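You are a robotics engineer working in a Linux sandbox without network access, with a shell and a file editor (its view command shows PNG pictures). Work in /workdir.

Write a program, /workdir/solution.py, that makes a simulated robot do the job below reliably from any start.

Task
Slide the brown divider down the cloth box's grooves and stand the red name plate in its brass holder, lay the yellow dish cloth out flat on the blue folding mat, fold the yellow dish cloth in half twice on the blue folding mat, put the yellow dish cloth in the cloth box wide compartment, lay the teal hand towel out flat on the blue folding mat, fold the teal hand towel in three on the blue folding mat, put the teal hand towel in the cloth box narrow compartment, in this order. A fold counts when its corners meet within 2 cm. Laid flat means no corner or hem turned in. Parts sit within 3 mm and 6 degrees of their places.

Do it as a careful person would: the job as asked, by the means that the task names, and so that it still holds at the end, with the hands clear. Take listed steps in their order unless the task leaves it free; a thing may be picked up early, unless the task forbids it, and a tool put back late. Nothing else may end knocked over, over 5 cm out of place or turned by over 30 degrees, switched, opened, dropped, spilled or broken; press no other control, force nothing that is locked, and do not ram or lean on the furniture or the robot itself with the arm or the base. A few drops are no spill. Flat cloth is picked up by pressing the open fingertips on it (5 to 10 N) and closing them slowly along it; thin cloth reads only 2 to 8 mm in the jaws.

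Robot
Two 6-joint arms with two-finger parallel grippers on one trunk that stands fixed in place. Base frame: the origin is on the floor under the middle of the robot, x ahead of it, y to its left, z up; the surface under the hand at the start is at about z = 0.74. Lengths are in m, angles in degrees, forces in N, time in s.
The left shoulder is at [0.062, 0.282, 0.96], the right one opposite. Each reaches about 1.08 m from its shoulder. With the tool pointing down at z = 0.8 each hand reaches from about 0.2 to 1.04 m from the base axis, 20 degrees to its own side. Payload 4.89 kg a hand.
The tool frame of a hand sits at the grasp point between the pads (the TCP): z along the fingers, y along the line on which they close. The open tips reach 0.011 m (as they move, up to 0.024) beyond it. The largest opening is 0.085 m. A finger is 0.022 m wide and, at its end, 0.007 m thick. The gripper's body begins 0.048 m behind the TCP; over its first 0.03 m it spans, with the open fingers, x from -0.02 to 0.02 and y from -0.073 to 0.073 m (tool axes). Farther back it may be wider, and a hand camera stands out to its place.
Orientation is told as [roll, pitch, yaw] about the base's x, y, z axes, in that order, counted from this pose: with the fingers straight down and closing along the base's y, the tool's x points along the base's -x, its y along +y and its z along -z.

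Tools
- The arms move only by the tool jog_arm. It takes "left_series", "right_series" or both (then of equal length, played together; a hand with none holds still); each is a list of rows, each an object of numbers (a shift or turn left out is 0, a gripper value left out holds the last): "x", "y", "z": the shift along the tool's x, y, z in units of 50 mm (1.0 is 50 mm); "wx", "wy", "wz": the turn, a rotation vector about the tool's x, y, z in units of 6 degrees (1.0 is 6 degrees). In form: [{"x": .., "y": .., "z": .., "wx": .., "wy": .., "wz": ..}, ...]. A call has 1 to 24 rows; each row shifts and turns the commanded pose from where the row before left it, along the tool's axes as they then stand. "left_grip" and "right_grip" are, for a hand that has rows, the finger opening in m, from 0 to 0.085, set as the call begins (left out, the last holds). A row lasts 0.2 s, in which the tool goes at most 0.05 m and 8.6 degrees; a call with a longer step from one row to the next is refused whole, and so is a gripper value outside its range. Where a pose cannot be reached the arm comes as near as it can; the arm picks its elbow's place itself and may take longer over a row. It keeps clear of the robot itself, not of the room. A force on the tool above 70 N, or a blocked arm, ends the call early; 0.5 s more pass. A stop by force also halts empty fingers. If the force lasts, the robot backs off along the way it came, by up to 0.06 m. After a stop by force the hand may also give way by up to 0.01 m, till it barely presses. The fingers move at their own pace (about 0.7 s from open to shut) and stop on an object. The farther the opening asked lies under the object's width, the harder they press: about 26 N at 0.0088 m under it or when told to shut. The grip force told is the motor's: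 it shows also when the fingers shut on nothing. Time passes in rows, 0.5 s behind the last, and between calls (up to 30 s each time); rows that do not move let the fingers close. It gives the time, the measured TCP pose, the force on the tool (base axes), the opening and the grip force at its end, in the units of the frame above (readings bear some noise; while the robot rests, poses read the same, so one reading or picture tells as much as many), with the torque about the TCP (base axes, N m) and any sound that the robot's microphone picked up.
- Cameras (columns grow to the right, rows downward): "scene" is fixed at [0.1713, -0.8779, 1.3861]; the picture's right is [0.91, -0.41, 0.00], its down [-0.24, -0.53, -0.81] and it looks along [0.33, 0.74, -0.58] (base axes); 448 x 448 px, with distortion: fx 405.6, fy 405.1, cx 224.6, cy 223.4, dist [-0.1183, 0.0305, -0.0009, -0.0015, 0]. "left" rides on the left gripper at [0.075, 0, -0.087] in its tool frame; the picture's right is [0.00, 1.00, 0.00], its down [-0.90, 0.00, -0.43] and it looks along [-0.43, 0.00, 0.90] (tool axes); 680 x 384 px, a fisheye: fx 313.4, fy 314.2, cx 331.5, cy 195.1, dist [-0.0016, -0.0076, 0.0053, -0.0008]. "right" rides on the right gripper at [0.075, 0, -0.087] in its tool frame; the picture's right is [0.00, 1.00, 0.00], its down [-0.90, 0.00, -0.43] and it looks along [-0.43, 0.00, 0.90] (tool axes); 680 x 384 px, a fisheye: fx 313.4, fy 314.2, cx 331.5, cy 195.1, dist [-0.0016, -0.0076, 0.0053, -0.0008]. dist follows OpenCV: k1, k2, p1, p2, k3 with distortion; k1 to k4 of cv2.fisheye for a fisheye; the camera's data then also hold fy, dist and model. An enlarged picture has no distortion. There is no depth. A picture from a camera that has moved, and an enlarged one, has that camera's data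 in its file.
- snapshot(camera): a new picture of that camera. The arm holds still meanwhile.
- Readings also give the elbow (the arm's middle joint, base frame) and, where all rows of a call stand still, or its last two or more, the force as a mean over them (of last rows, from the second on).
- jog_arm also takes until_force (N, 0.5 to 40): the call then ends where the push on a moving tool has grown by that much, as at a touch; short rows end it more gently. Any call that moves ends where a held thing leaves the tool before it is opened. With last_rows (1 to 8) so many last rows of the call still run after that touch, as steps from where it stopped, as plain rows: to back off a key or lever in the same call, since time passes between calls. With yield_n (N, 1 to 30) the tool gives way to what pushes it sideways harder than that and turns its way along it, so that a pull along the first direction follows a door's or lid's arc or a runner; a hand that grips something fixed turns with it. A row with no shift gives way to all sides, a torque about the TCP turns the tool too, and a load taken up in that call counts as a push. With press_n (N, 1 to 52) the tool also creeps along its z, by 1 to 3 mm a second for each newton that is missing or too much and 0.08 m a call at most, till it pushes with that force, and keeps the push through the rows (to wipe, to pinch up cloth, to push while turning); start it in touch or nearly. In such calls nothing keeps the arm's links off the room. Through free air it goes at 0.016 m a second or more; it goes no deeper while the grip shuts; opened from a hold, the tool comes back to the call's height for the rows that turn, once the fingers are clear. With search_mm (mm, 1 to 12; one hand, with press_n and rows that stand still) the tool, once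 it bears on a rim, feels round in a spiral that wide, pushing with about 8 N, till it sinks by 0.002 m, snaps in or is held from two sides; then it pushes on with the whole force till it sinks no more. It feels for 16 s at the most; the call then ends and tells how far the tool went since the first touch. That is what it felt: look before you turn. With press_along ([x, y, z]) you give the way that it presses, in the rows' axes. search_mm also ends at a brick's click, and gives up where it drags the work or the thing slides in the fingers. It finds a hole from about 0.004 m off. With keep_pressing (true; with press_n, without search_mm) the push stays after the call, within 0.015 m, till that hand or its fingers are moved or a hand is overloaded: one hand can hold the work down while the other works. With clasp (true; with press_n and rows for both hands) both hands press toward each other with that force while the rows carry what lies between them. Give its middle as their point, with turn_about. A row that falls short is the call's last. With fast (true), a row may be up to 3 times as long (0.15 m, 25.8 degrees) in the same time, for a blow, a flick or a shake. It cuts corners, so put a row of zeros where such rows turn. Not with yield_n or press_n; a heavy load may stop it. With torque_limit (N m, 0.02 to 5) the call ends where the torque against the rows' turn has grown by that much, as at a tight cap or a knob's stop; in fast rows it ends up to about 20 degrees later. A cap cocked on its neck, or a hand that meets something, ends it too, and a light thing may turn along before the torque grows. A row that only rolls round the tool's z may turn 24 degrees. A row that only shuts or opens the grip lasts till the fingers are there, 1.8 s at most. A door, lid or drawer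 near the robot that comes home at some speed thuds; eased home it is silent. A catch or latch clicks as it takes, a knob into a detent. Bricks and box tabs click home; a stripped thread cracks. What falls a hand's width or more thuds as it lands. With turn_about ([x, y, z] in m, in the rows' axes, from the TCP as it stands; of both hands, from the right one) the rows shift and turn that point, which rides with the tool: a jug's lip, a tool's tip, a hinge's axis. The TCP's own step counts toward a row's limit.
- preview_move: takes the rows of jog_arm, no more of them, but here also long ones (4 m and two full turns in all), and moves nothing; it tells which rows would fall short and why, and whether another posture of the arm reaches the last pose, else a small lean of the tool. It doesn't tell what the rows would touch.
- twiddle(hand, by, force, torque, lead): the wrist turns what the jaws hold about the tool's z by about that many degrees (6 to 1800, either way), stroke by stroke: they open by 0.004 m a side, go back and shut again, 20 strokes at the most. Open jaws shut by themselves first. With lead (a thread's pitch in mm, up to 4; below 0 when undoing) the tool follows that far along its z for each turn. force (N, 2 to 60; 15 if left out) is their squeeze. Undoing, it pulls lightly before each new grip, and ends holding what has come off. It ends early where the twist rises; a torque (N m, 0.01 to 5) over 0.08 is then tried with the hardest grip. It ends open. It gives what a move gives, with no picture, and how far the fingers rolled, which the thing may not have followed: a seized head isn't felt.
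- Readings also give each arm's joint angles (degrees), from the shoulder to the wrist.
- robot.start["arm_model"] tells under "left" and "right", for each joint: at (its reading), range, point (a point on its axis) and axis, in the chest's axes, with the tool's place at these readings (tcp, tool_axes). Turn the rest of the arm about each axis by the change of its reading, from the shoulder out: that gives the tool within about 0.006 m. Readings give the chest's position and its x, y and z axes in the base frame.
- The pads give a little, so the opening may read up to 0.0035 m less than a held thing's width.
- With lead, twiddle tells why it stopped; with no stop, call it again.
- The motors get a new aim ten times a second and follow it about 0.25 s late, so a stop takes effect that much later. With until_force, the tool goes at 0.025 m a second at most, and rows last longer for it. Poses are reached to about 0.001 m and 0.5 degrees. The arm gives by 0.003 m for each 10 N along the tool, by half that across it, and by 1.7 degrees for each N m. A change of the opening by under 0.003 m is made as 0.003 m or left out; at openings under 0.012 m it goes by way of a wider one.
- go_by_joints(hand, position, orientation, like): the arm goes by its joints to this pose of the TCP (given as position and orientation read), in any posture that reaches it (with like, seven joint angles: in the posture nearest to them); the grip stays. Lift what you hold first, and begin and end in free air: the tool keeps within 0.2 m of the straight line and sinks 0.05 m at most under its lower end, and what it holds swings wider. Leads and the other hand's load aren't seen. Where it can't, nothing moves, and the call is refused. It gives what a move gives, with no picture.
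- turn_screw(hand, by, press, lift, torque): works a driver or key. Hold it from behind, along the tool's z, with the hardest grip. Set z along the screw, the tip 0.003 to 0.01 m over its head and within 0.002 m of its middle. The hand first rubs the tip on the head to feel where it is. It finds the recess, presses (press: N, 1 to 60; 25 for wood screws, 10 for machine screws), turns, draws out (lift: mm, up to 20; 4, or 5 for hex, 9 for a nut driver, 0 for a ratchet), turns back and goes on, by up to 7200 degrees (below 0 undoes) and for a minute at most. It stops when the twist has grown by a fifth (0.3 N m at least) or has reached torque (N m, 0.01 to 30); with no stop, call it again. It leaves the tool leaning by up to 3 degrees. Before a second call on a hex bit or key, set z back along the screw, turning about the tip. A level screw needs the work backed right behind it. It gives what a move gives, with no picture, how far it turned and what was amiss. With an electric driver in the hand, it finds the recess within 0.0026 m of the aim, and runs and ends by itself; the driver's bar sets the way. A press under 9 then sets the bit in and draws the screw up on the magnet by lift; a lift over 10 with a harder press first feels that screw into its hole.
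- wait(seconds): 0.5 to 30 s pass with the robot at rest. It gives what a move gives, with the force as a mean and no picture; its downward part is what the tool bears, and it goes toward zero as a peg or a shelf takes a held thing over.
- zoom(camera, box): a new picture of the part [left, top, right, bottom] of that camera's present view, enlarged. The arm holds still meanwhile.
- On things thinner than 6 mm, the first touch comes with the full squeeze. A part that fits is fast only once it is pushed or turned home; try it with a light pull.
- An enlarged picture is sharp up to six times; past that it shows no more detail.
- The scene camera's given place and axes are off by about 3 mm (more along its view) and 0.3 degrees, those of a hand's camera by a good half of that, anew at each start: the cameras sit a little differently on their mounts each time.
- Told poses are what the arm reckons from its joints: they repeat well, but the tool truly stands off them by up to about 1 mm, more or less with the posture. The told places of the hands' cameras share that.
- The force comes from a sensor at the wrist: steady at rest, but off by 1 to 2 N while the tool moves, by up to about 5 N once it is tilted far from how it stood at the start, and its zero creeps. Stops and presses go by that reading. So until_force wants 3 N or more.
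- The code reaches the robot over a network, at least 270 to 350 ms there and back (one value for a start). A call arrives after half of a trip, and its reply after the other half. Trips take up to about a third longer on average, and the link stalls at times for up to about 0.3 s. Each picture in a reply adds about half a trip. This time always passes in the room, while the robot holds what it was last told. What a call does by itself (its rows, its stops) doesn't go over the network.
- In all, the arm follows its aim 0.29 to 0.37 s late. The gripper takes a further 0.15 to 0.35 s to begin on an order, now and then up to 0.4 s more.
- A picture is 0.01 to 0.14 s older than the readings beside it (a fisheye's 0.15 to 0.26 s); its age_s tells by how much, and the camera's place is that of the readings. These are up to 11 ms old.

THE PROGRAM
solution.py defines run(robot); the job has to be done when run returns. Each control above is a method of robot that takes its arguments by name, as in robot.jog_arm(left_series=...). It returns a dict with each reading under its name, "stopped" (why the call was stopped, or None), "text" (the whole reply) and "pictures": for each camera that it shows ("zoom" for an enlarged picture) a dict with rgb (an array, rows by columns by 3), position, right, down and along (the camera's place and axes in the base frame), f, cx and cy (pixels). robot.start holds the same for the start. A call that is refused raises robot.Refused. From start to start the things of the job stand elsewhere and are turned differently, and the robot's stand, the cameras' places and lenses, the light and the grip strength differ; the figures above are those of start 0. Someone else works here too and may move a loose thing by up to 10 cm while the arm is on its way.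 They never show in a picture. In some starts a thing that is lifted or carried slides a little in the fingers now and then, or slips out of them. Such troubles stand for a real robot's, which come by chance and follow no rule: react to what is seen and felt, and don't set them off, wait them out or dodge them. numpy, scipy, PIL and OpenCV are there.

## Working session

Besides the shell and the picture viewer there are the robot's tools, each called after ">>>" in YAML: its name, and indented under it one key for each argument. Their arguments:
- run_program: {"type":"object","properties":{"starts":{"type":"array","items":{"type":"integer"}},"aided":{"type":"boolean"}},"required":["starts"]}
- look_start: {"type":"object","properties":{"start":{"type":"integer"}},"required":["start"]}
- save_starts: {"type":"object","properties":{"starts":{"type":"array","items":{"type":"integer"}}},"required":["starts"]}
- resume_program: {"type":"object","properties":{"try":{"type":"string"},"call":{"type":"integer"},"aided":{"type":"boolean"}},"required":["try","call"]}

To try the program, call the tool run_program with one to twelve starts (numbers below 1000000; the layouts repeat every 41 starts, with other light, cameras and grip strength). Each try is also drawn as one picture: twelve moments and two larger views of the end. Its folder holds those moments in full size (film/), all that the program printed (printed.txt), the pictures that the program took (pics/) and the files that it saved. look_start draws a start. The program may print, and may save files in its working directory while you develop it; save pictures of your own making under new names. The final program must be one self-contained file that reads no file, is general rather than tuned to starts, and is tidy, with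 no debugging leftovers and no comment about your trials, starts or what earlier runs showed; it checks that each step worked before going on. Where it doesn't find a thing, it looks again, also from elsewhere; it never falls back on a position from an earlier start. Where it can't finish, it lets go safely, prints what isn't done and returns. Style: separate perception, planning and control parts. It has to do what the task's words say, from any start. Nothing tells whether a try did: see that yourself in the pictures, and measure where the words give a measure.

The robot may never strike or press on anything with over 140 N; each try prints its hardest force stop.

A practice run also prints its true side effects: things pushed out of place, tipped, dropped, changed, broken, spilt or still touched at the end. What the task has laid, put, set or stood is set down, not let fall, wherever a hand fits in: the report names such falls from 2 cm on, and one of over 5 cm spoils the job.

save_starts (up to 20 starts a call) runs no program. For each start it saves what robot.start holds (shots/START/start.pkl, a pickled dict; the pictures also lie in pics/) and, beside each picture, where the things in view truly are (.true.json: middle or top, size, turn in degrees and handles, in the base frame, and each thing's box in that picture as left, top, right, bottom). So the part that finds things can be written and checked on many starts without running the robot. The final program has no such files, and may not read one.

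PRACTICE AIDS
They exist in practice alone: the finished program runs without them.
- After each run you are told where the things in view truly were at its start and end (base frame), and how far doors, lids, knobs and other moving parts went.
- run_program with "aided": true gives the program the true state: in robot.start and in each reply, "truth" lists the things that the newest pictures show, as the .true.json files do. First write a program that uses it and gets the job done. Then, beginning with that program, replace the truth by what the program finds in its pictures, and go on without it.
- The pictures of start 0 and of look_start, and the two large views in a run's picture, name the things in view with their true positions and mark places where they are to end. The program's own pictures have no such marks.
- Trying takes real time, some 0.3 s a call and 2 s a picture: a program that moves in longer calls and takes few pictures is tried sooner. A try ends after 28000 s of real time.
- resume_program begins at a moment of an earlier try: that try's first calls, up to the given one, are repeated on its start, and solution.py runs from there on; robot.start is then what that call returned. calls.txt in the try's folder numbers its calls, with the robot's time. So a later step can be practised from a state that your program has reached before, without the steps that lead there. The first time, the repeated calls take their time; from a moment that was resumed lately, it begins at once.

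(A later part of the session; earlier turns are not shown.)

```bash
cd /workdir && cat src/00_head* src/16_cloth* src/20_plan_arm*
```

```text
"""Fit the cloth box with its divider and name plate, then flatten, fold and stow two cloths.

Parts: geometry, perception (pictures -> things), planning (things -> poses),
control (poses -> robot calls) and the job, which looks, acts and checks.
Lengths are in metres, angles in degrees, all in the base frame.
"""
from dataclasses import dataclass, field, replace
from itertools import combinations, product

import cv2
import numpy as np
from scipy import ndimage
from scipy.optimize import least_squares, minimize
from scipy.spatial.transform import Rotation

HANDS = ("left", "right")
SIDE = {"left": 1.0, "right": -1.0}
OTHER = {"left": "right", "right": "left"}

TABLE_Z = 0.740
MAT_Z = TABLE_Z + 0.002
BOX_FLOOR_Z = TABLE_Z + 0.006
TIP_REACH = 0.024                     # shut fingertips beyond the TCP
FINGER_HALF_WIDTH = 0.011
FINGERTIP = 0.007                     # thickness of a finger's end
WIDE_OPEN = 0.085
CAMERA_MOUNT = np.array([0.075, 0.0, -0.087])
CAMERA_TILT = 25.5
CAMERA_CLEAR_ROWS = 232               # picture rows that the fingers never cover


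class StepFailed(Exception):
    """A step of the job could not be finished."""


# =============================================================================
# Geometry
# =============================================================================

TOOL_DOWN = np.diag([-1.0, 1.0, -1.0])


def unit(v):
    v = np.asarray(v, float)
    return v / max(np.linalg.norm(v), 1e-9)


def distance(a, b):
    return float(np.linalg.norm(np.subtract(a, b)))


def direction(degrees):
    return np.array([np.cos(np.radians(degrees)), np.sin(np.radians(degrees))])


def bearing(v):
    return float(np.degrees(np.arctan2(v[1], v[0])))


def left_of(v):
    return np.array([-v[1], v[0]])


def turned(v, degrees):
    return np.linalg.norm(v) * direction(bearing(v) + degrees)


def wrap(angle, around=0.0, period=360.0):
    return (angle - around + period / 2) % period + around - period / 2


def at_height(xy, z):
    xy = np.asarray(xy, float)[..., :2]
    return np.concatenate([xy, np.full(xy.shape[:-1] + (1,), z)], axis=-1)


def ramp(value, zero, one):
    """0 at `zero`, 1 at `one`, linear in between."""
    return float(np.clip((value - zero) / (one - zero), 0.0, 1.0))


def crossing(first, second):
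    """Where two lines, each a point and a direction, meet."""
    normals = np.array([left_of(first[1]), left_of(second[1])])
    return np.linalg.lstsq(normals, [normals[0] @ first[0], normals[1] @ second[0]], rcond=None)[0]


def outside(outline, points):
    """How far each point lies outside an outline (negative: inside)."""
    return np.array([-cv2.pointPolygonTest(np.float32(outline), tuple(map(float, point)), True) for point in points])


def rotation(vector):
    return cv2.Rodrigues(np.radians(np.asarray(vector, float)))[0]


def leaning(lean):
    """The rotation that tips the vertical toward the level vector `lean` (degrees)."""
    return rotation([-lean[1], lean[0], 0.0])


@dataclass
class Pose:
    """A hand's pose: where its shut fingertips are, where its camera faces, how its wrist leans."""
    tip: np.ndarray
    yaw: float
    lean: np.ndarray = field(default_factory=lambda: np.zeros(2))
    opening: float = 0.0

    @classmethod
    def from_tool(cls, tcp, axes):
        up = -axes[:, 2]
        lean = unit(up[:2]) * np.degrees(np.arccos(np.clip(up[2], -1, 1)))
        upright = leaning(lean).T @ axes @ TOOL_DOWN
        return cls(tcp + TIP_REACH * axes[:, 2], bearing(upright[:, 0]), lean)

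    @property
    def axes(self):
        return leaning(self.lean) @ rotation([0.0, 0.0, self.yaw]) @ TOOL_DOWN

    @property
    def tcp(self):
        return self.tip - TIP_REACH * self.axes[:, 2]

    def shifted(self, xy=(0.0, 0.0), z=0.0):
        return replace(self, tip=self.tip + [xy[0], xy[1], z])

    def at(self, z):
        return replace(self, tip=at_height(self.tip, z))

    def toward(self, other, share):
        return Pose(self.tip + share * (other.tip - self.tip),
                    self.yaw + share * (other.yaw - self.yaw),
                    self.lean + share * (other.lean - self.lean), other.opening)


@dataclass
class Rect:
    """A level rectangle; size[0] runs along `yaw`."""
    centre: np.ndarray
    size: np.ndarray
    yaw: float

    @classmethod
    def around(cls, points):
        """The smallest rectangle round the points, its first axis nearest to the base's x."""
        centre, size, angle = cv2.minAreaRect(np.float32(points))
        yaw = wrap(angle, period=90.0)
        swapped = round((angle - yaw) / 90.0) % 2
        return cls(np.array(centre), np.array(size[::-1] if swapped else size), yaw)

    @property
    def axes(self):
        return np.array([direction(self.yaw), direction(self.yaw + 90.0)])

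    def world(self, local):
        return self.centre + np.asarray(local, float) @ self.axes

    def local(self, world):
        return (np.asarray(world, float)[..., :2] - self.centre) @ self.axes.T

    def corners(self, margin=0.0):
        """Counter-clockwise, from the near right one."""
        return self.world(np.array([[-1, -1], [1, -1], [1, 1], [-1, 1]]) * (self.size / 2 + margin))

    def overhang(self, points):
        """How far each point lies outside (negative: inside)."""
        return np.max(np.abs(self.local(points)) - self.size / 2, axis=-1)


@dataclass
class Frame:
    """Where a rigid thing is: its middle, and its axes as columns."""
    centre: np.ndarray
    axes: np.ndarray

    def world(self, local):
        return self.centre + np.asarray(local, float) @ self.axes.T

    def local(self, world):
        return (np.asarray(world, float) - self.centre) @ self.axes

    def moved(self, shift=(0.0, 0.0, 0.0), turn=(0.0, 0.0, 0.0)):
        """Shifted along its own axes and turned about them."""
        return Frame(self.world(shift), self.axes @ rotation(turn))

    def raised(self, z):
        return Frame(self.centre + [0.0, 0.0, z], self.axes)



# =============================================================================
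# Perception: cloth
# =============================================================================

@dataclass(frozen=True)
class Cloth:
    name: str
    side: float
    sure_colour: object
    edge_colour: object
    colour_on_wood: object


DISH_CLOTH = Cloth("yellow dish cloth", 0.284, is_yellow, is_yellowish, is_deep_yellow)
HAND_TOWEL = Cloth("teal hand towel", 0.245, is_teal, is_tealish, is_tealish)


def cloth_mask(cloth, raster, image, box):
    """Where the cloth is in a top view; or None."""
    colours = chroma(image)
    possible = cloth.colour_on_wood(*colours) | (box.overhang(raster.xy) > 0.02)
    sure = cv2.morphologyEx(np.uint8(possible & cloth.sure_colour(*colours)), cv2.MORPH_CLOSE, raster.disc(0.003))
    core = raster.blob(sure, 0.008, 0.002)
    if core is None:
        return None
    near = cv2.dilate(np.uint8(core), raster.disc(0.014)) > 0
    return raster.blob(core | (near & possible & cloth.edge_colour(*colours)), 0.0015, 0.002)


def weave(image, mask):
    """The cloth's fine pattern at even contrast, zero off the cloth."""
    inside = np.float32(cv2.erode(np.uint8(mask), np.ones((5, 5), np.uint8)))

    def smooth(values, sigma):
        return cv2.GaussianBlur(values * inside, (0, 0), sigma) / (cv2.GaussianBlur(inside, (0, 0), sigma) + 1e-4)

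    shade = np.log(image.sum(axis=2) + 10.0)
    detail = smooth(shade, 0.9) - smooth(shade, 3.0)
    return inside * detail / np.sqrt(smooth(detail ** 2, 3.0) + 1e-7)


def height_map(raster, pictures, images, masks, z):
    """The cloth's height over the plane z at each cell of the first view, by a plane sweep."""
    weaves = [weave(image, mask) for image, mask in zip(images, masks)]
    heights = np.arange(-0.006, 0.062, 0.001)
    eye = pictures[0].position
    agreement = []
    for height in heights:
        total, squares = weaves[0].copy(), weaves[0] ** 2
        for picture, pattern in zip(pictures[1:], weaves[1:]):
            other = picture.position
            shrink, grow = 1 - height / (eye[2] - z), 1 / (1 - height / (other[2] - z))
            corner = other[:2] + (eye[:2] + (raster.origin - eye[:2]) * shrink - other[:2]) * grow
            row, column = (corner - raster.origin) / raster.step
            warp = np.array([[shrink * grow, 0, column], [0, shrink * grow, row]])
            moved = cv2.warpAffine(pattern, warp, raster.shape[::-1], flags=cv2.INTER_CUBIC | cv2.WARP_INVERSE_MAP)
            total += moved
            squares += moved ** 2
        agreement.append(cv2.GaussianBlur(total ** 2 - squares, (0, 0), 0.003 / raster.step))
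    best = cv2.medianBlur(np.uint8(np.argmax(agreement, axis=0)), 7)
    return np.where(masks[0], heights[best], 0.0)


@dataclass
class Vertex:
    """A point where the cloth's outline turns outward."""
    index: int                # along the outline
    point: np.ndarray
    legs: tuple               # the outline's directions from it, ahead and back
    angle: float
    blunt: float              # how far the tip is rounded off
    height: float             # of the cloth just behind it

    @property
    def inward(self):
        return unit(self.legs[0] + self.legs[1])

    @property
    def cornerness(self):
        """How much this looks like one of the cloth's own corners, lying free."""
        square = ramp(abs(self.angle - 90.0), 22.0, 8.0) * ramp(self.blunt, 0.004, 0.002)
        return square * (0.35 + 0.65 * ramp(self.height, 0.016, 0.007))


class ClothShape:
    """A cloth as it lies: outline, heights and the vertices of the outline."""

    def __init__(self, raster, mask, heights, eye, z):
        self.raster, self.mask, self.heights, self.z = raster, mask, heights, z
        self.seen = raster.outline(mask)
        ahead = np.roll(self.seen, -4, axis=0) - np.roll(self.seen, 4, axis=0)
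        self.inward = left_of(ahead.T).T / np.linalg.norm(ahead, axis=1, keepdims=True).clip(1e-9)
        rim = raster.read(heights, self.seen + 0.005 * self.inward)
        self.rim = ndimage.median_filter(rim, 11, mode="wrap")
        parallax = 1 - ndimage.gaussian_filter1d(self.rim.clip(0), 4, mode="wrap") / (eye[2] - z)
        self.outline = eye[:2] + (self.seen - eye[:2]) * parallax[:, None]
        self.area = cv2.contourArea(np.float32(self.outline))
        self.centre = raster.xy[mask].mean(axis=0)
        self.bounds, self.sheet = Rect.around(self.outline), Sheet(self.outline)
        self.turn = self._turning(10)
        peaks = (self.turn == ndimage.maximum_filter1d(self.turn, 25, mode="wrap")) & (self.turn > 28.0)
        self.vertices = [self._vertex(index) for index in np.flatnonzero(peaks)]

    def _turning(self, span):
        """Degrees by which the outline turns at each point, outward vertices positive."""
        before = self.seen - np.roll(self.seen, span, axis=0)
        after = np.roll(self.seen, -span, axis=0) - self.seen
        return np.degrees(np.arctan2(np.sum(left_of(before.T).T * after, axis=1), np.sum(before * after, axis=1)))

    def _vertex(self, index):
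        legs = []
        for way in (1, -1):
            points = self.seen.take(index + way * np.arange(4, 24), axis=0, mode="wrap")
            legs.append((points.mean(axis=0), unit(points[10:].mean(axis=0) - points[:10].mean(axis=0))))
        (_, ahead), (_, back) = legs
        apex = crossing(*legs)
        behind = self.mask & (np.linalg.norm(self.raster.xy - self.seen[index], axis=-1) < 0.03)
        return Vertex(index, self.outline[index], (ahead, back), abs(wrap(bearing(back) - bearing(ahead))),
                      float(np.linalg.norm(self.seen - apex, axis=1).min()),
                      float(np.percentile(self.heights[behind], 70)))

    def corner_height(self, corner):
        """How high the cloth's rim stands at a corner of its sheet."""
        reach = np.linalg.norm(self.outline - self.sheet.corners[corner % 4], axis=1)
        return np.percentile(self.rim[reach < reach.min() + 0.03], 80)

    def curled_side(self, axis):
        """Of the two sides that face along an axis, the one whose corners stand higher."""
        return max((self.sheet.side_facing(axis), self.sheet.side_facing(-axis)),
                   key=lambda side: self.corner_height(side) + self.corner_height(side + 1))

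    def edge_end(self, vertex, way):
        """Steps from a vertex to where the outline next kinks, in or out."""
        turn = self.turn.take(vertex.index + way * np.arange(len(self.seen) // 2), mode="wrap")
        kinks = np.flatnonzero((turn[15:] > 28.0) | (turn[15:] < -22.0)) + 15
        if not len(kinks):
            return len(turn)
        return int(kinks[0] + np.argmax(np.sign(turn[kinks[0]]) * turn[kinks[0]:kinks[0] + 14]))


class Sheet:
    """The four straight sides that best fit an outline. Side k runs from corner k to corner k + 1."""

    def __init__(self, outline):
        self.outline = outline
        bounds = Rect.around(outline)
        self.corners = bounds.corners()
        for _ in range(2):
            lines = [self._line(side, 0.4 * bounds.size.min()) for side in range(4)]
            self.corners = np.array([crossing(lines[k - 1], lines[k]) for k in range(4)])
        self.centre = self.corners.mean(axis=0)
        self.lengths = np.linalg.norm(np.roll(self.corners, -1, axis=0) - self.corners, axis=1)

    def ends(self, side):
        return self.corners[side % 4], self.corners[(side + 1) % 4]

    def inward(self, side):
        start, end = self.ends(side)
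        return left_of(unit(end - start))

    def depth(self, side):
        """How far it is from a side to the opposite one."""
        return (self.lengths[side % 4 - 1] + self.lengths[(side + 1) % 4]) / 2

    def side_facing(self, way):
        return min(range(4), key=lambda side: self.inward(side) @ way)

    def _line(self, side, band):
        start, end = self.ends(side)
        share = (self.outline - start) @ (end - start) / max(distance(start, end) ** 2, 1e-9)
        points = self.outline[(np.abs(share - 0.5) < 0.42) & ((self.outline - start) @ self.inward(side) < band)]
        if len(points) < 5:
            return start, end - start
        line = cv2.fitLine(np.float32(1000 * points), cv2.DIST_HUBER, 0, 0.01, 0.001).ravel()
        return line[2:] / 1000.0, line[:2]

    def full_square(self, side):
        """The corners of the square of that size which holds the outline and runs along most of it."""
        def misfit(square):
            outside = square.overhang(self.outline[::4])
            return np.mean(np.log1p((outside / 0.0015) ** 2) + outside.clip(0) / 0.001)

        squares = [Rect(self.corners[k] + side / 2 * np.sign((self.centre - self.corners[k]) @ axes.T) @ axes,
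                        np.array([side, side]), bearing(axes[0]))
                   for k in range(4) for axes in (np.array([self.inward(j), left_of(self.inward(j))]) for j in (k - 1, k))]
        best = min(squares, key=misfit)
        x, y, yaw = minimize(lambda p: misfit(Rect(best.centre + p[:2] / 200, best.size, best.yaw + p[2])), np.zeros(3),
                             method="Powell").x
        return Rect(best.centre + np.array([x, y]) / 200, best.size, best.yaw + yaw).corners()

    @property
    def corner_dents(self):
        return outside(self.outline, self.corners)

    @property
    def side_dents(self):
        return np.array([outside(self.outline, np.linspace(*self.ends(side), 31)[3:-3]).max() for side in range(4)])


def fold_misfit(cloth, shape, parts):
    """How far the outline is from that of the cloth folded into so many parts along and across."""
    sheet = shape.sheet
    long = int(np.argmax([sheet.depth(1), sheet.depth(0)]))
    wanted = np.roll(np.tile(cloth.side / np.array(parts), 2), long)
    return max(np.abs(sheet.lengths - wanted).max(), sheet.side_dents.max())


def measure_cloth(cloth, pictures, region, z, box):
    """The ClothShape in a region seen from several places; or None if the views do not agree on it."""
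    coarse = Raster(region, 0.002)
    found = cloth_mask(cloth, coarse, coarse.view(pictures[0], z), box)
    if found is None:
        return None
    raster = Raster(coarse.xy[found], 0.0007, margin=0.025)
    images = [raster.view(picture, z) for picture in pictures]
    masks = [cloth_mask(cloth, raster, image, box) for image in images]
    if any(mask is None or np.mean(mask[masks[0]]) < 0.8 for mask in masks):
        return None
    return ClothShape(raster, masks[0], height_map(raster, pictures, images, masks, z), pictures[0].position, z)


def spot_cloth(cloth, picture, mat, box):
    """The rough outline of a cloth anywhere on the table; or None."""
    raster = Raster(table_top(mat).corners(0.01), 0.002)
    mask = cloth_mask(cloth, raster, raster.view(picture, MAT_Z + 0.005), box)
    return None if mask is None else raster.outline(mask, 0.005)


# =============================================================================
# Planning: reach, clearance and viewpoints
# =============================================================================

ARM_BASE = {"left": np.array([0.06, 0.42, 0.96]), "right": np.array([0.06, -0.42, 0.96])}
UPPER_ARM, FOREARM = 0.425, 0.392
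WRIST_ACROSS, WRIST_AHEAD, WRIST_TO_TCP = 0.127, 0.100, 0.242
WRIST_RANGE, MOST_FIRST_LEAN = 171.0, 19.0
HAND_CLEARANCE, ROOM_CLEARANCE = 0.022, 0.003


def arm_plane(hand, pose):
    """The bearing of the arm's plane, and the distance and height of the forearm's end in it."""
    fingers = pose.axes[:, 2]
    wrist = pose.tip - (TIP_REACH + WRIST_TO_TCP) * fingers - ARM_BASE[hand]
    span = max(np.hypot(wrist[0], wrist[1]), 1.01 * WRIST_ACROSS)
    azimuth = bearing(wrist) + SIDE[hand] * np.degrees(np.arcsin(WRIST_ACROSS / span))
    ahead = unit([-fingers[2], fingers[:2] @ direction(azimuth)])
    return azimuth, np.array([np.sqrt(span ** 2 - WRIST_ACROSS ** 2), wrist[2]]) - WRIST_AHEAD * ahead


def spare_reach(hand, pose):
    """How much farther the arm could stretch at this pose."""
    return UPPER_ARM + FOREARM - np.linalg.norm(arm_plane(hand, pose)[1])


def wrist_turn(hand, pose):
    """The angle of the arm's last joint at this pose."""
    azimuth, axes = arm_plane(hand, pose)[0], pose.axes
    ahead = np.cross(axes[:, 2], at_height(direction(azimuth + 90.0), 0.0))
    return wrap(bearing(-ahead @ axes), around=pose.yaw - azimuth)


def sideways(pose, way):
    """The part of a level vector along which the hand can lean with both fingertips staying level."""
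    return direction(pose.yaw) * np.clip(2.0 * direction(pose.yaw) @ way, -1.0, 1.0)


def within_reach(hand, pose, spare=0.015, level=False):
    """The pose, leaning toward the shoulder as far as the arm needs."""
    home = unit((ARM_BASE[hand] - pose.tip)[:2])
    home = sideways(pose, home) if level else home
    for _ in range(50):
        if spare_reach(hand, pose) >= spare:
            break
        pose = replace(pose, lean=pose.lean + home)
    return pose


@dataclass
class Obstacle:
    footprint: Rect
    top: float


def hand_spheres(hand, pose):
    """Centres and radii of spheres that cover the fingers, gripper, camera, wrist and forearm."""
    half = pose.opening / 2
    parts = [(0, 0, z, 0.041) for z in (-0.095, -0.135, -0.175, -0.22, -0.262)] + [(0.081, 0, -0.1, 0.03)]
    for side in (1, -1):
        parts += [(0, side * (half + 0.002), 0.015, 0.009), (0, side * (half + 0.004), -0.004, 0.012),
                  (0, side * (half + 0.02), -0.027, 0.016), (0, side * (0.046 + 0.2 * half), -0.061, 0.019)]
    parts = np.array(parts)
    azimuth, end = arm_plane(hand, pose)
    length = np.linalg.norm(end)
    along = (length ** 2 + UPPER_ARM ** 2 - FOREARM ** 2) / (2 * length)
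    elbow = along * unit(end) + np.sqrt(max(UPPER_ARM ** 2 - along ** 2, 0.0)) * left_of(unit(end))
    elbow, end = (ARM_BASE[hand] + at_height(point[0] * direction(azimuth), point[1]) for point in (elbow, end))
    bend = end + at_height(WRIST_ACROSS * direction(azimuth - 90.0 * SIDE[hand]), 0.0)
    wrist = pose.tcp - WRIST_TO_TCP * pose.axes[:, 2]
    links = np.vstack([(wrist + bend) / 2, np.linspace(1.15 * bend - 0.15 * end, end, 3), np.linspace(end, elbow, 6)[1:]])
    return (np.vstack([pose.tcp + parts[:, :3] @ pose.axes.T, links]),
            np.r_[parts[:, 3], np.full(len(links) - 1, 0.043), 0.06])


def hand_gap(poses):
    """The free space between the two hands."""
    if len(poses) < 2:
        return np.inf
    (first, first_radii), (second, second_radii) = (hand_spheres(h, p) for h, p in poses.items())
    return np.min(np.linalg.norm(first[:, None] - second, axis=2) - first_radii[:, None] - second_radii)


def room_gap(hand, pose, obstacles):
    """The free space between a hand and the nearest obstacle."""
    centres, radii = hand_spheres(hand, pose)
    gap = np.inf
    for obstacle in obstacles:
        outside = np.column_stack([np.abs(obstacle.footprint.local(centres)) - obstacle.footprint.size / 2,
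                                   centres[:, 2] - obstacle.top])
        gap = min(gap, np.min(np.linalg.norm(outside.clip(0), axis=1) - radii))
    return gap


def ways_to_follow(hand, track, obstacles):
    """The track as the hand can follow it: with the camera on either side, where that is possible."""
    track = [within_reach(hand, pose, spare=0.008, level=pose.opening > 0.0) for pose in track]
    if any(spare_reach(hand, pose) < 0.0 for pose in track):
        return []
    wrist = np.array([wrist_turn(hand, pose) for pose in track])
    ways = [[replace(pose, yaw=pose.yaw + turn) for pose in track]
            for turn in np.arange(-540.0, 541.0, 180.0) if np.abs(wrist + turn).max() < WRIST_RANGE]
    return [way for way in ways if all(room_gap(hand, pose, obstacles) >= ROOM_CLEARANCE for pose in way)]


def assign_hands(tracks, parking, obstacles):
    """Give each of one or two tracks of poses a hand, the wrists leaning apart as far as they must.

    Returns the waypoints, each {hand: Pose} in the tracks' order; or None if the hands have no room.
    """
    apart = [unit((first.tip - last.tip)[:2]) for first, last in zip(tracks[0], tracks[-1])]
    options = []
    for hands in (HANDS, HANDS[::-1]):
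        if any(SIDE[hands[0]] * way[1] < -0.35 for way in apart):
            continue
        for lean in (0.0, 6.0, 12.0, 18.0) if len(tracks) == 2 else (0.0,):
            ways = [ways_to_follow(hand, [replace(p, lean=p.lean + lean * sideways(p, sign * a))
                                          for p, a in zip(track, apart)], obstacles)
                    for hand, track, sign in zip(hands, tracks, (1, -1))]
            for choice in product(*ways):
                path = [dict(zip(hands, poses)) for poses in zip(*choice)]
                gap = min(hand_gap({**parking, **poses}) for poses in path)
                tilts = [[distance(p.lean, q.lean) for p, q in zip(way, track)] for way, track in zip(choice, tracks)]
                turn = sum(abs(way[0].yaw) for way in choice)
                if gap >= HAND_CLEARANCE and max(tilt[0] for tilt in tilts) <= MOST_FIRST_LEAN:
                    options.append((sum(3 * tilt[0] + max(tilt) for tilt in tilts) - 100 * min(gap, 0.06) - gap + turn / 200, path))
            if options and options[-1][0] < 4 * lean:
                break
    return min(options, key=lambda option: option[0])[1] if options else None


def route(starts, goals, clear, obstacles):
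    """Waypoints from starts to goals, the fingertips above `clear` and the hands apart on the way."""
    def raised(poses, aside=(0.0, 0.0)):
        poses = {hand: pose.at(max(pose.tip[2], clear)) for hand, pose in poses.items()}
        for hand, way in zip(HANDS, aside):
            if way:
                poses[hand] = replace(poses[hand].shifted((0.0, SIDE[hand] * way)), lean=np.zeros(2))
        return {hand: within_reach(hand, pose, spare=0.004) for hand, pose in poses.items()}

    def margin(poses):
        return min(hand_gap(poses) - HAND_CLEARANCE, *(room_gap(h, p, obstacles) - 0.01 for h, p in poses.items()))

    enough = min(0.005, margin(raised(starts)) - 0.003, margin(raised(goals)) - 0.003)
    options = []
    for aside in ((0.0, 0.0), (0.04, 0.04), (0.0, 0.12), (0.09, 0.09), (0.0, 0.24), (0.15, 0.15), (-0.06, 0.1)):
        stages = [raised(starts), raised(starts, aside), raised(goals, aside), raised(goals)]
        least = min(margin({hand: first[hand].toward(second[hand], share) for hand in HANDS})
                    for first, second, count in zip(stages, stages[1:], (3, 12, 3))
                    for share in np.linspace(0, 1, count))
        options.append((least, stages + [goals]))
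        if least >= enough:
            break
    return max(options, key=lambda option: option[0])[1]


def viewpoint(eye, target, yaw=0.0):
    """The pose that puts the camera at `eye`, the target's row amid those clear of the fingers."""
    ahead = direction(yaw)
    sight = np.degrees(np.arctan2((target - eye)[:2] @ ahead, eye[2] - target[2]))
    pose = Pose(np.zeros(3), yaw, ahead * (CAMERA_TILT - 14.5 - sight))
    return replace(pose, tip=eye + pose.axes @ ([0.0, 0.0, TIP_REACH] - CAMERA_MOUNT))


def reachable_eye(hand, eye, target, obstacles):
    """The camera's place, drawn back toward the shoulder as far as the arm and the room ask."""
    back = at_height(unit((ARM_BASE[hand] - eye)[:2]), 0.0)
    for _ in range(60):
        pose = viewpoint(eye, target)
        if spare_reach(hand, pose) >= 0.015 and room_gap(hand, replace(pose, opening=WIDE_OPEN), obstacles) > 0.0:
            break
        eye = eye + 0.01 * back
    return eye


def overhead_viewpoint(hand, target, height, obstacles, back=0.02):
    return viewpoint(reachable_eye(hand, target + [-back, 0.0, height], target, obstacles), target)


def stereo_viewpoints(hand, region, z, obstacles, spread):
    """Three camera places over a region, not in one line, as near to overhead as the arm reaches."""
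    target = at_height((region.min(axis=0) + region.max(axis=0)) / 2, z)
    height = float(np.clip(1.32 * np.ptp(region[:, 0]), 0.27, 0.54))
    eye = reachable_eye(hand, target + [0.0, 0.0, height], target, obstacles)
    offsets = spread * height * np.array([[0, 0, 0], [-0.3, SIDE[hand], 0], [-1, 0.1 * SIDE[hand], 0]])
    return [viewpoint(reachable_eye(hand, eye + offset, target, obstacles), target) for offset in offsets]


def nearer_hand(xy):
    return "left" if xy[1] > 0.0 else "right"


def lookouts(likely, obstacles, height, back):
    """Hands and poses from which to search the table, beginning with the likely place."""
    for xy in (likely, (0.62, 0.1), (0.62, -0.2), (0.62, -0.45), (0.85, -0.3), (0.85, 0.02), (0.6, 0.3), (0.48, 0.02)):
        yield nearer_hand(xy), overhead_viewpoint(nearer_hand(xy), at_height(xy, TABLE_Z), height, obstacles, back)


def calibration_poses(mat):
    """Both hands over the mat's sides, their cameras facing three ways in turn."""
    return [{hand: Pose(at_height(mat.world([-0.06, 0.17 * SIDE[hand]]), TABLE_Z + 0.21), yaw) for hand in HANDS}
            for yaw in (-90.0, 0.0, 90.0)]


def room_obstacles(mat):
    """The wall behind the table and the cupboard to its left."""
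    return [Obstacle(Rect(mat.world(centre), np.array(size), 0.0), 2.0)
            for centre, size in (((0.6, 0.0), (0.4, 3.0)), ((0.3, 0.835), (0.8, 0.6)))]


def box_obstacles(box, parts):
    """The walls of the box and the parts that sit in it."""
    walls = [Rect(box.world(way * (box.size - BOX_WALL) / 2), np.where(way, BOX_WALL, box.size), box.yaw)
             for way in np.array([[1, 0], [-1, 0], [0, 1], [0, -1]])]
    return ([Obstacle(wall, BOX_RIM_Z) for wall in walls]
            + [Obstacle(Rect(part.seat(box).centre[:2], part.size[:2], box.yaw), BOX_FLOOR_Z + part.height) for part in parts])


def parking_pose(hand, mat):
    return Pose(at_height(mat.world([-0.2, 0.3 * SIDE[hand]]), TABLE_Z + 0.26), 0.0)
```

```bash
cd /workdir && cat src/26_plan_cloth*
```

```text
# =============================================================================
# Planning: cloth
# =============================================================================

LAYER = 0.0013                        # thickness of one layer of cloth
PINCH_OPENING, GATHERED, RELEASE_OPENING = 0.048, 0.013, 0.024
CORNER_BITE, CREASE_BITE = 0.035, 0.022
LEAST_PINCH_GAP = 0.10
MOST_DRAPE_TURN = 80.0                # as far as both wrists turn with their cameras facing outward


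@dataclass
class Pinch:
    """The fingertips gather a ridge of cloth at `point` as they shut along `across`.

    From an edge, the inner finger stays where it is and the outer one sweeps all layers up against it.
    """
    point: np.ndarray
    across: np.ndarray
    opening: float = PINCH_OPENING
    layers: int = 1
    from_edge: bool = False

    @classmethod
    def at_edge(cls, edge, inward, bite=CORNER_BITE, layers=1):
        return cls(edge + (bite - 0.005) * inward, inward, bite + 0.008, layers, from_edge=True)

    @property
    def yaw(self):
        return bearing(self.across) + 90.0

    @property
    def poses(self):
        """The hand with open fingers and with shut ones."""
        shut = replace(self.held(self.point, self.layers * LAYER), opening=GATHERED)
        if not self.from_edge:
            return [replace(shut, opening=self.opening), shut]
        lean = -np.degrees(0.0007 * self.layers / self.opening) * self.across      # so that the outer fingertip reaches the mat
        opened = replace(shut.shifted((0.005 - self.opening / 2) * self.across), opening=self.opening, lean=lean)
        return [opened, replace(shut, lean=lean - 2.2 * self.across)]

    def touches(self, outline):
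        """Whether an open finger would come down on what lies within the outline."""
        middle = self.poses[0].tip[:2]
        return outside(outline, [middle + way * (self.opening + FINGERTIP) / 2 * self.across for way in (1, -1)]).min() < 0.015

    def held(self, xy, height, turn=0.0, lean=(0.0, 0.0)):
        return Pose(at_height(xy, MAT_Z + height), self.yaw + turn, np.array(lean))


def vertex_pinch(vertex, toward):
    """A pinch at a vertex, across the leg that points most nearly toward a place."""
    if not 68.0 < vertex.angle < 125.0:
        return Pinch.at_edge(vertex.point, vertex.inward)
    way = int(np.argmax([leg @ (toward - vertex.point) for leg in vertex.legs]))
    inset = FINGER_HALF_WIDTH + 0.005 + 0.01 * ramp(vertex.angle, 88.0, 68.0)
    return Pinch.at_edge(vertex.point + inset * vertex.legs[way], left_of(vertex.legs[way]) * (1, -1)[way])


def opening_pairs(cloth, shape):
    """Pairs of pinches by which the lifted cloth should fall more open, as (merit, pinches)."""
    options = []
    count = len(shape.outline)
    for vertex, way in product(shape.vertices, (1, -1)):
        steps = shape.edge_end(vertex, way)
        end = (vertex.index + way * steps) % count
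        rim = shape.rim.take(vertex.index + way * np.arange(min(steps, 80)), mode="wrap")
        hem = vertex.cornerness * (0.4 + 0.6 * ramp(np.median(rim), 0.014, 0.006))
        length = distance(vertex.point, shape.outline[end])
        if length > cloth.side + 0.015:
            continue
        mates = [v for v in shape.vertices if abs(wrap(v.index - end, period=count)) < 8]
        if mates:
            merit = hem * (1.0 + 2.0 * ramp(length, 0.1, cloth.side) + mates[0].cornerness)
            mate = vertex_pinch(mates[0], vertex.point)
        else:
            end = (end - way * 20) % count
            merit = hem * (1.0 + 2.0 * ramp(length - 0.02, 0.1, cloth.side))
            mate = Pinch.at_edge(shape.outline[end], shape.inward[end])
        options.append((merit, [vertex_pinch(vertex, shape.outline[end]), mate]))
    for first, second in combinations(shape.vertices, 2):
        length = distance(first.point, second.point)
        merit = sum(0.4 * v.cornerness + 0.15 * ramp(v.blunt, 0.005, 0.002) for v in (first, second))
        merit += 0.4 * ramp(length, 0.1, 0.3)
        if length < cloth.side + 0.015:
            merit += 1.2 * first.cornerness * second.cornerness
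        options.append((merit, [vertex_pinch(first, second.point), vertex_pinch(second, first.point)]))
    return options


def hem_pairs(cloth, shape):
    """Pairs of pinches at the ends of each side of a cloth that lies mostly open, as (merit, pinches)."""
    corners = [min(shape.vertices, key=lambda v: distance(v.point, corner) - 0.03 * v.cornerness + 4 * v.blunt)
               for corner in shape.bounds.corners()]
    options = []
    for first, second in zip(corners, corners[1:] + corners[:1]):
        merit = 3.0 * ramp(distance(first.point, second.point), 0.7 * cloth.side, 0.97 * cloth.side)
        merit += first.cornerness + second.cornerness + 0.3 * abs(unit(first.point - second.point)[1])
        options.append((merit, [vertex_pinch(first, second.point), vertex_pinch(second, first.point)]))
    return options


def triangle_pairs(cloth, shape):
    """For a cloth folded along a diagonal: an end of the fold, and the upper of the two corners opposite it."""
    first, second = max(combinations(shape.vertices, 2), key=lambda pair: distance(pair[0].point, pair[1].point))
    if distance(first.point, second.point) < 1.1 * cloth.side:
        return []
    options = []
    for apex, end in product(shape.vertices, (first, second)):
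        if min(distance(apex.point, first.point), distance(apex.point, second.point)) > 0.6 * cloth.side:
            upper = Pinch(apex.point + (PINCH_OPENING / 2 + 0.016) * apex.inward, apex.inward, layers=2)
            options.append((4.5 * apex.cornerness, [upper, vertex_pinch(end, apex.point)]))
    return options


def lifting_options(cloth, shape, one_handed, keep_off):
    """Sets of one or two pinches to lift a cloth by and lay it down more open, the most promising first."""
    if shape.area > 0.66 * cloth.side ** 2:
        pairs = hem_pairs(cloth, shape)
    else:
        pairs = opening_pairs(cloth, shape) + triangle_pairs(cloth, shape)
    options = [(merit, pinches) for merit, pinches in pairs
               if distance(pinches[0].point, pinches[1].point) >= LEAST_PINCH_GAP and not one_handed]
    options += [(0.5 * vertex.cornerness + 0.1 * ramp(vertex.blunt, 0.005, 0.002), [Pinch.at_edge(vertex.point, vertex.inward)])
                for vertex in shape.vertices]
    return [pinches for _, pinches in sorted(options, key=lambda option: -option[0])
            if keep_off is None or not any(pinch.touches(keep_off) for pinch in pinches)]


def dragging_track(cloth, pinch, site):
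    """Let the cloth hang from one pinch, then draw it across the site with its hollow side up."""
    turn = wrap(site.yaw - 90.0 - bearing(pinch.across), period=180.0)
    way = direction(bearing(pinch.across) + turn)
    places = [(-0.19, 1.27 * cloth.side), (-0.19, 1.1 * cloth.side), (0.08, 0.03), (0.11, 0.01)]
    return (pinch.poses + [pinch.held(pinch.point, 0.18)]
            + [pinch.held(site.world([-0.03, 0.0]) + along * way, height, turn) for along, height in places]), way


def hanging_tracks(cloth, pinches, site):
    """Lift the cloth by two pinches till it hangs over the site, the hands side by side."""
    line = pinches[0].point - pinches[1].point
    middle = pinches[1].point + line / 2
    turn = wrap(site.yaw + 90.0 - bearing(line), period=180.0)
    height = cloth.side + 0.02
    tracks = []
    for pinch, sign in zip(pinches, (1, -1)):
        twist = turn + wrap(bearing(line) - pinch.yaw, period=180.0)
        track = pinch.poses
        for share, z in ((0.0, 0.08), (0.25, 0.2), (0.5, height), (0.75, height), (1.0, height)):
            xy = middle + share * (site.world([-0.03, 0.0]) - middle)
            xy = xy + sign * np.linalg.norm(line) / 2 * direction(bearing(line) + share * turn)
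            track.append(pinch.held(xy, z, share * twist))
        tracks.append(track)
    return tracks


def laying_path(cloth, pinches, hanging, site):
    """From hanging taut between the hands, draw the cloth down onto the site, the way that turns it over."""
    line = pinches[0].point - pinches[1].point
    way = np.copysign(1.0, -line[1] * left_of(line) @ sum(pinch.across for pinch in pinches))
    gap = distance(hanging["left"].tip, hanging["right"].tip) - 0.003
    middle = max(0.0, gap / 2 - 0.135)
    end = cloth.side / 2 - CORNER_BITE
    profile = [(end - cloth.side - 0.015, cloth.side), (end - cloth.side - 0.005, cloth.side - 0.05), (end - 0.03, 0.024), (end, 0.01)]
    return [{hand: within_reach(hand, replace(pose, tip=at_height(site.world([way * x, middle + SIDE[hand] * gap / 2]),
                                                                  MAT_Z + z)), spare=0.008)
             for hand, pose in hanging.items()} for x, z in profile], way * site.axes[0]


def scoop_track(pose, hem, way, flap, rise):
    """A fingertip takes the hem of a flap that lies turned back on the cloth, and lifts it over its crease."""
    profile = [(0.0, 0.004), (0.5, 0.004 + 0.9 * rise), (1.1, 0.004 + rise), (1.7, 0.003)]
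    return [replace(pose, tip=at_height(hem + share * flap * way, MAT_Z + height)) for share, height in profile]


def turned_in_flaps(cloth, shape):
    """Where a nearly flat cloth falls short of its square, as (how far, place on its outline, way out), corners first."""
    square = shape.sheet.full_square(cloth.side)
    border = np.concatenate([np.linspace(start, end, 6)[:-1] for start, end in zip(square, np.roll(square, -1, axis=0))])
    flaps = []
    for count, point in enumerate(border):
        index = np.linalg.norm(shape.outline - point, axis=1).argmin()
        crease, corner = shape.outline[index], count % 5 == 0
        length, way = distance(point, crease), unit(point - crease)
        if length < 0.006 or way @ shape.inward[index] > 0.0:
            continue
        if corner:
            crease = crease + left_of(way) * np.clip(left_of(way) @ (square.mean(axis=0) - crease) / 14, -0.01, 0.01)
        flaps.append((length + corner, (length, crease, way)))
    return [flap for _, flap in sorted(flaps, key=lambda flap: -flap[0])]


def smoothing_track(length, crease, way):
    """A stroke that turns a flap out."""
    length = max(length, 0.016)
    hem = crease - (length + FINGERTIP) * way
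    start = Pose(at_height(hem - 0.008 * way, MAT_Z + 0.004), bearing(way) + 90.0)
    return [start] + scoop_track(start, hem, way, length + 0.005, 0.55 * length - 0.003)


def ridge_pinches(sheet, side, share, layers=1, insets=(0.028, 0.028)):
    """Pinches at both ends of the line that runs along a side, that share of the way to the opposite one."""
    near, far = np.array(sheet.ends(side)), np.array(sheet.ends(side + 2))[::-1]
    start, end = near + share * (far - near)
    along = unit(end - start)
    return [Pinch(point, left_of(along), layers=layers) for point in (start + insets[0] * along, end - insets[1] * along)]


def draping_tracks(pinches, length, centre, way, last_lean):
    """Lift a cloth by its middle line so that the halves hang together, and draw them that way down onto the centre."""
    middle = (pinches[0].point + pinches[1].point) / 2
    turn = np.clip(wrap(bearing(way) - bearing(pinches[0].across)), -MOST_DRAPE_TURN, MOST_DRAPE_TURN)
    way = turned(pinches[0].across, turn)
    hang, end = length - PINCH_OPENING / 2, (length - PINCH_OPENING) / 2
    start = centre + (end - hang - 0.09) * way
    landing = [(end - hang - 0.07, hang + 0.002, 0.0), (end - hang - 0.02, hang - 0.02, 5.0),
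               (end - 0.025, 0.024, 15.0 + last_lean / 3), (end, 0.01, last_lean)]
    places = [(middle + share * (start - middle), length + 0.015, share * turn, 0.0) for share in np.linspace(0.0, 1.0, 7)]
    places += [(centre + x * way, z, turn, lean) for x, z, lean in landing]
    return [pinch.poses + [pinch.held(xy + turned(pinch.point - middle, angle), z, angle, lean * way)
                           for xy, z, angle, lean in places] for pinch in pinches]


def halving(sheet, centre, way):
    """Fold a flat cloth in half, its crease facing that way."""
    side = sheet.side_facing(-way)
    return draping_tracks(ridge_pinches(sheet, side, 0.5), sheet.depth(side) / 2, centre, way, 30.0)


def quartering(sheet, side, centre, way):
    """Fold a cloth whose crease faces that way in half again, so that the new crease does and that side ends on top.

    Fingertips gather only the layer they touch. So at the open edge the hand first
    pushes the upper hem back, then leans outward to bear on the lower one.
    """
    order = 1 if left_of(sheet.inward(side)) @ way < 0.0 else -1
    pinches = ridge_pinches(sheet, side, 0.5, 2, (0.015, 0.013)[::order])[::order]
    at_hems, at_crease = draping_tracks(pinches, sheet.depth(side) / 2, centre, way, 0.0)
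    outward = [unit((first.tip - second.tip)[:2]) for first, second in zip(at_hems, at_crease)]
    leaned = [[replace(pose, lean=pose.lean + lean * out) for pose, out in zip(track, outward)]
              for track, lean in ((at_hems, 15.0), (at_crease, -12.0))]
    return [[at_hems[0].shifted(0.012 * outward[0]), at_hems[0]] + leaned[0], 2 * leaned[1][:1] + leaned[1]]


def arc_track(pinch, goal, rise, last_lean=0.0):
    """Pinch, then go to the goal in an arc."""
    travel = goal - pinch.point
    arc = [((1 - direction(angle)[0]) / 2, direction(angle)[1]) for angle in np.linspace(0.0, 180.0, 9)[1:]]
    return pinch.poses + [pinch.held(pinch.point + share * travel, rise * lift + 0.012 * share,
                                     lean=last_lean * share * unit(travel)) for share, lift in arc]


def pleating(sheet, side):
    """Lift the line a third in from a side and lay it on the opposite hem, which folds the cloth in three."""
    pinches, hems = ridge_pinches(sheet, side, 0.345), ridge_pinches(sheet, side, 1.0)
    return [arc_track(pinch, hem.point - (0.008 + pinch.opening / 2) * pinch.across, 0.04, 15.0)
            for pinch, hem in zip(pinches, hems)], pinches[0].across


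def crease_pinch(sheet, side, offset, layers):
    """A pinch of the crease along a side of a folded cloth, `offset` from its middle."""
    middle, inward = np.mean(sheet.ends(side), axis=0), sheet.inward(side)
    along = -left_of(inward)
    aside = np.abs((sheet.outline - middle) @ along - offset)
    beside = sheet.outline[aside < aside.min() + FINGER_HALF_WIDTH]
    return Pinch.at_edge(middle + offset * along + np.min((beside - middle) @ inward) * inward, inward, CREASE_BITE, layers)


def drawing_in(sheet, side, space):
    """Take a folded cloth by the crease that faces the box, and draw it in over the wall."""
    pinch = crease_pinch(sheet, side, 0.0, 4)
    turn = wrap(space.yaw + 90.0 - bearing(pinch.across))
    wall = space.size[1] / 2
    places = ((wall + 0.03, 0.06), (wall - 0.03, 0.06), (-0.055, 0.035), (-0.085, 0.02), (-0.082, 0.016))
    return [pinch.poses + [pinch.held(pinch.point, 0.035)] + [pinch.held(space.world([0.0, y]), z, turn) for y, z in places]]


def lifting_in(sheet, side, space):
    """Take a folded strip by the crease along a long side, lift it over the wall and lay it down."""
    offsets = (-0.07, 0.07)
    pinches = [crease_pinch(sheet, side, offset, 3) for offset in offsets]
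    turn = wrap(space.yaw - bearing(pinches[0].across), period=180.0)
    way = -direction(bearing(pinches[0].across) + turn)
    end = sheet.depth(side) / 2 - CREASE_BITE
    places = ((end - 0.03, 0.125), (end - 0.03, 0.078), (end + 0.004, 0.036), (end + 0.004, 0.024))
    return [pinch.poses + [pinch.held(pinch.point + 0.02 * pinch.across, 0.125)]
            + [pinch.held(space.centre + offset * left_of(way) + x * way, z, turn) for x, z in places]
            for pinch, offset in zip(pinches, offsets)]


def unfolding_pinches(shape, loose_way):
    """Pinches of the top layer of a folded cloth, near its corners; first the one that lies farthest that way."""
    pinches = []
    for corner in sorted(shape.sheet.corners, key=lambda corner: -corner @ loose_way):
        inward = unit(shape.centre - corner)
        pinches.append(Pinch(corner + 0.06 * inward, inward, layers=4 + round((shape.z - MAT_Z) / LAYER)))
    return pinches


def clearing_tracks(shape, site, goal, keep_off):
    """Tracks that each take the edge of a cloth away from the site, to the goal; the most urgent first."""
    depth = site.overhang(shape.outline)
    pinches = [Pinch.at_edge(shape.outline[k], shape.inward[k]) for k in np.argsort(depth)[::25]]
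    return [arc_track(pinch, goal, 0.15) for pinch in pinches if not pinch.touches(keep_off)]
```

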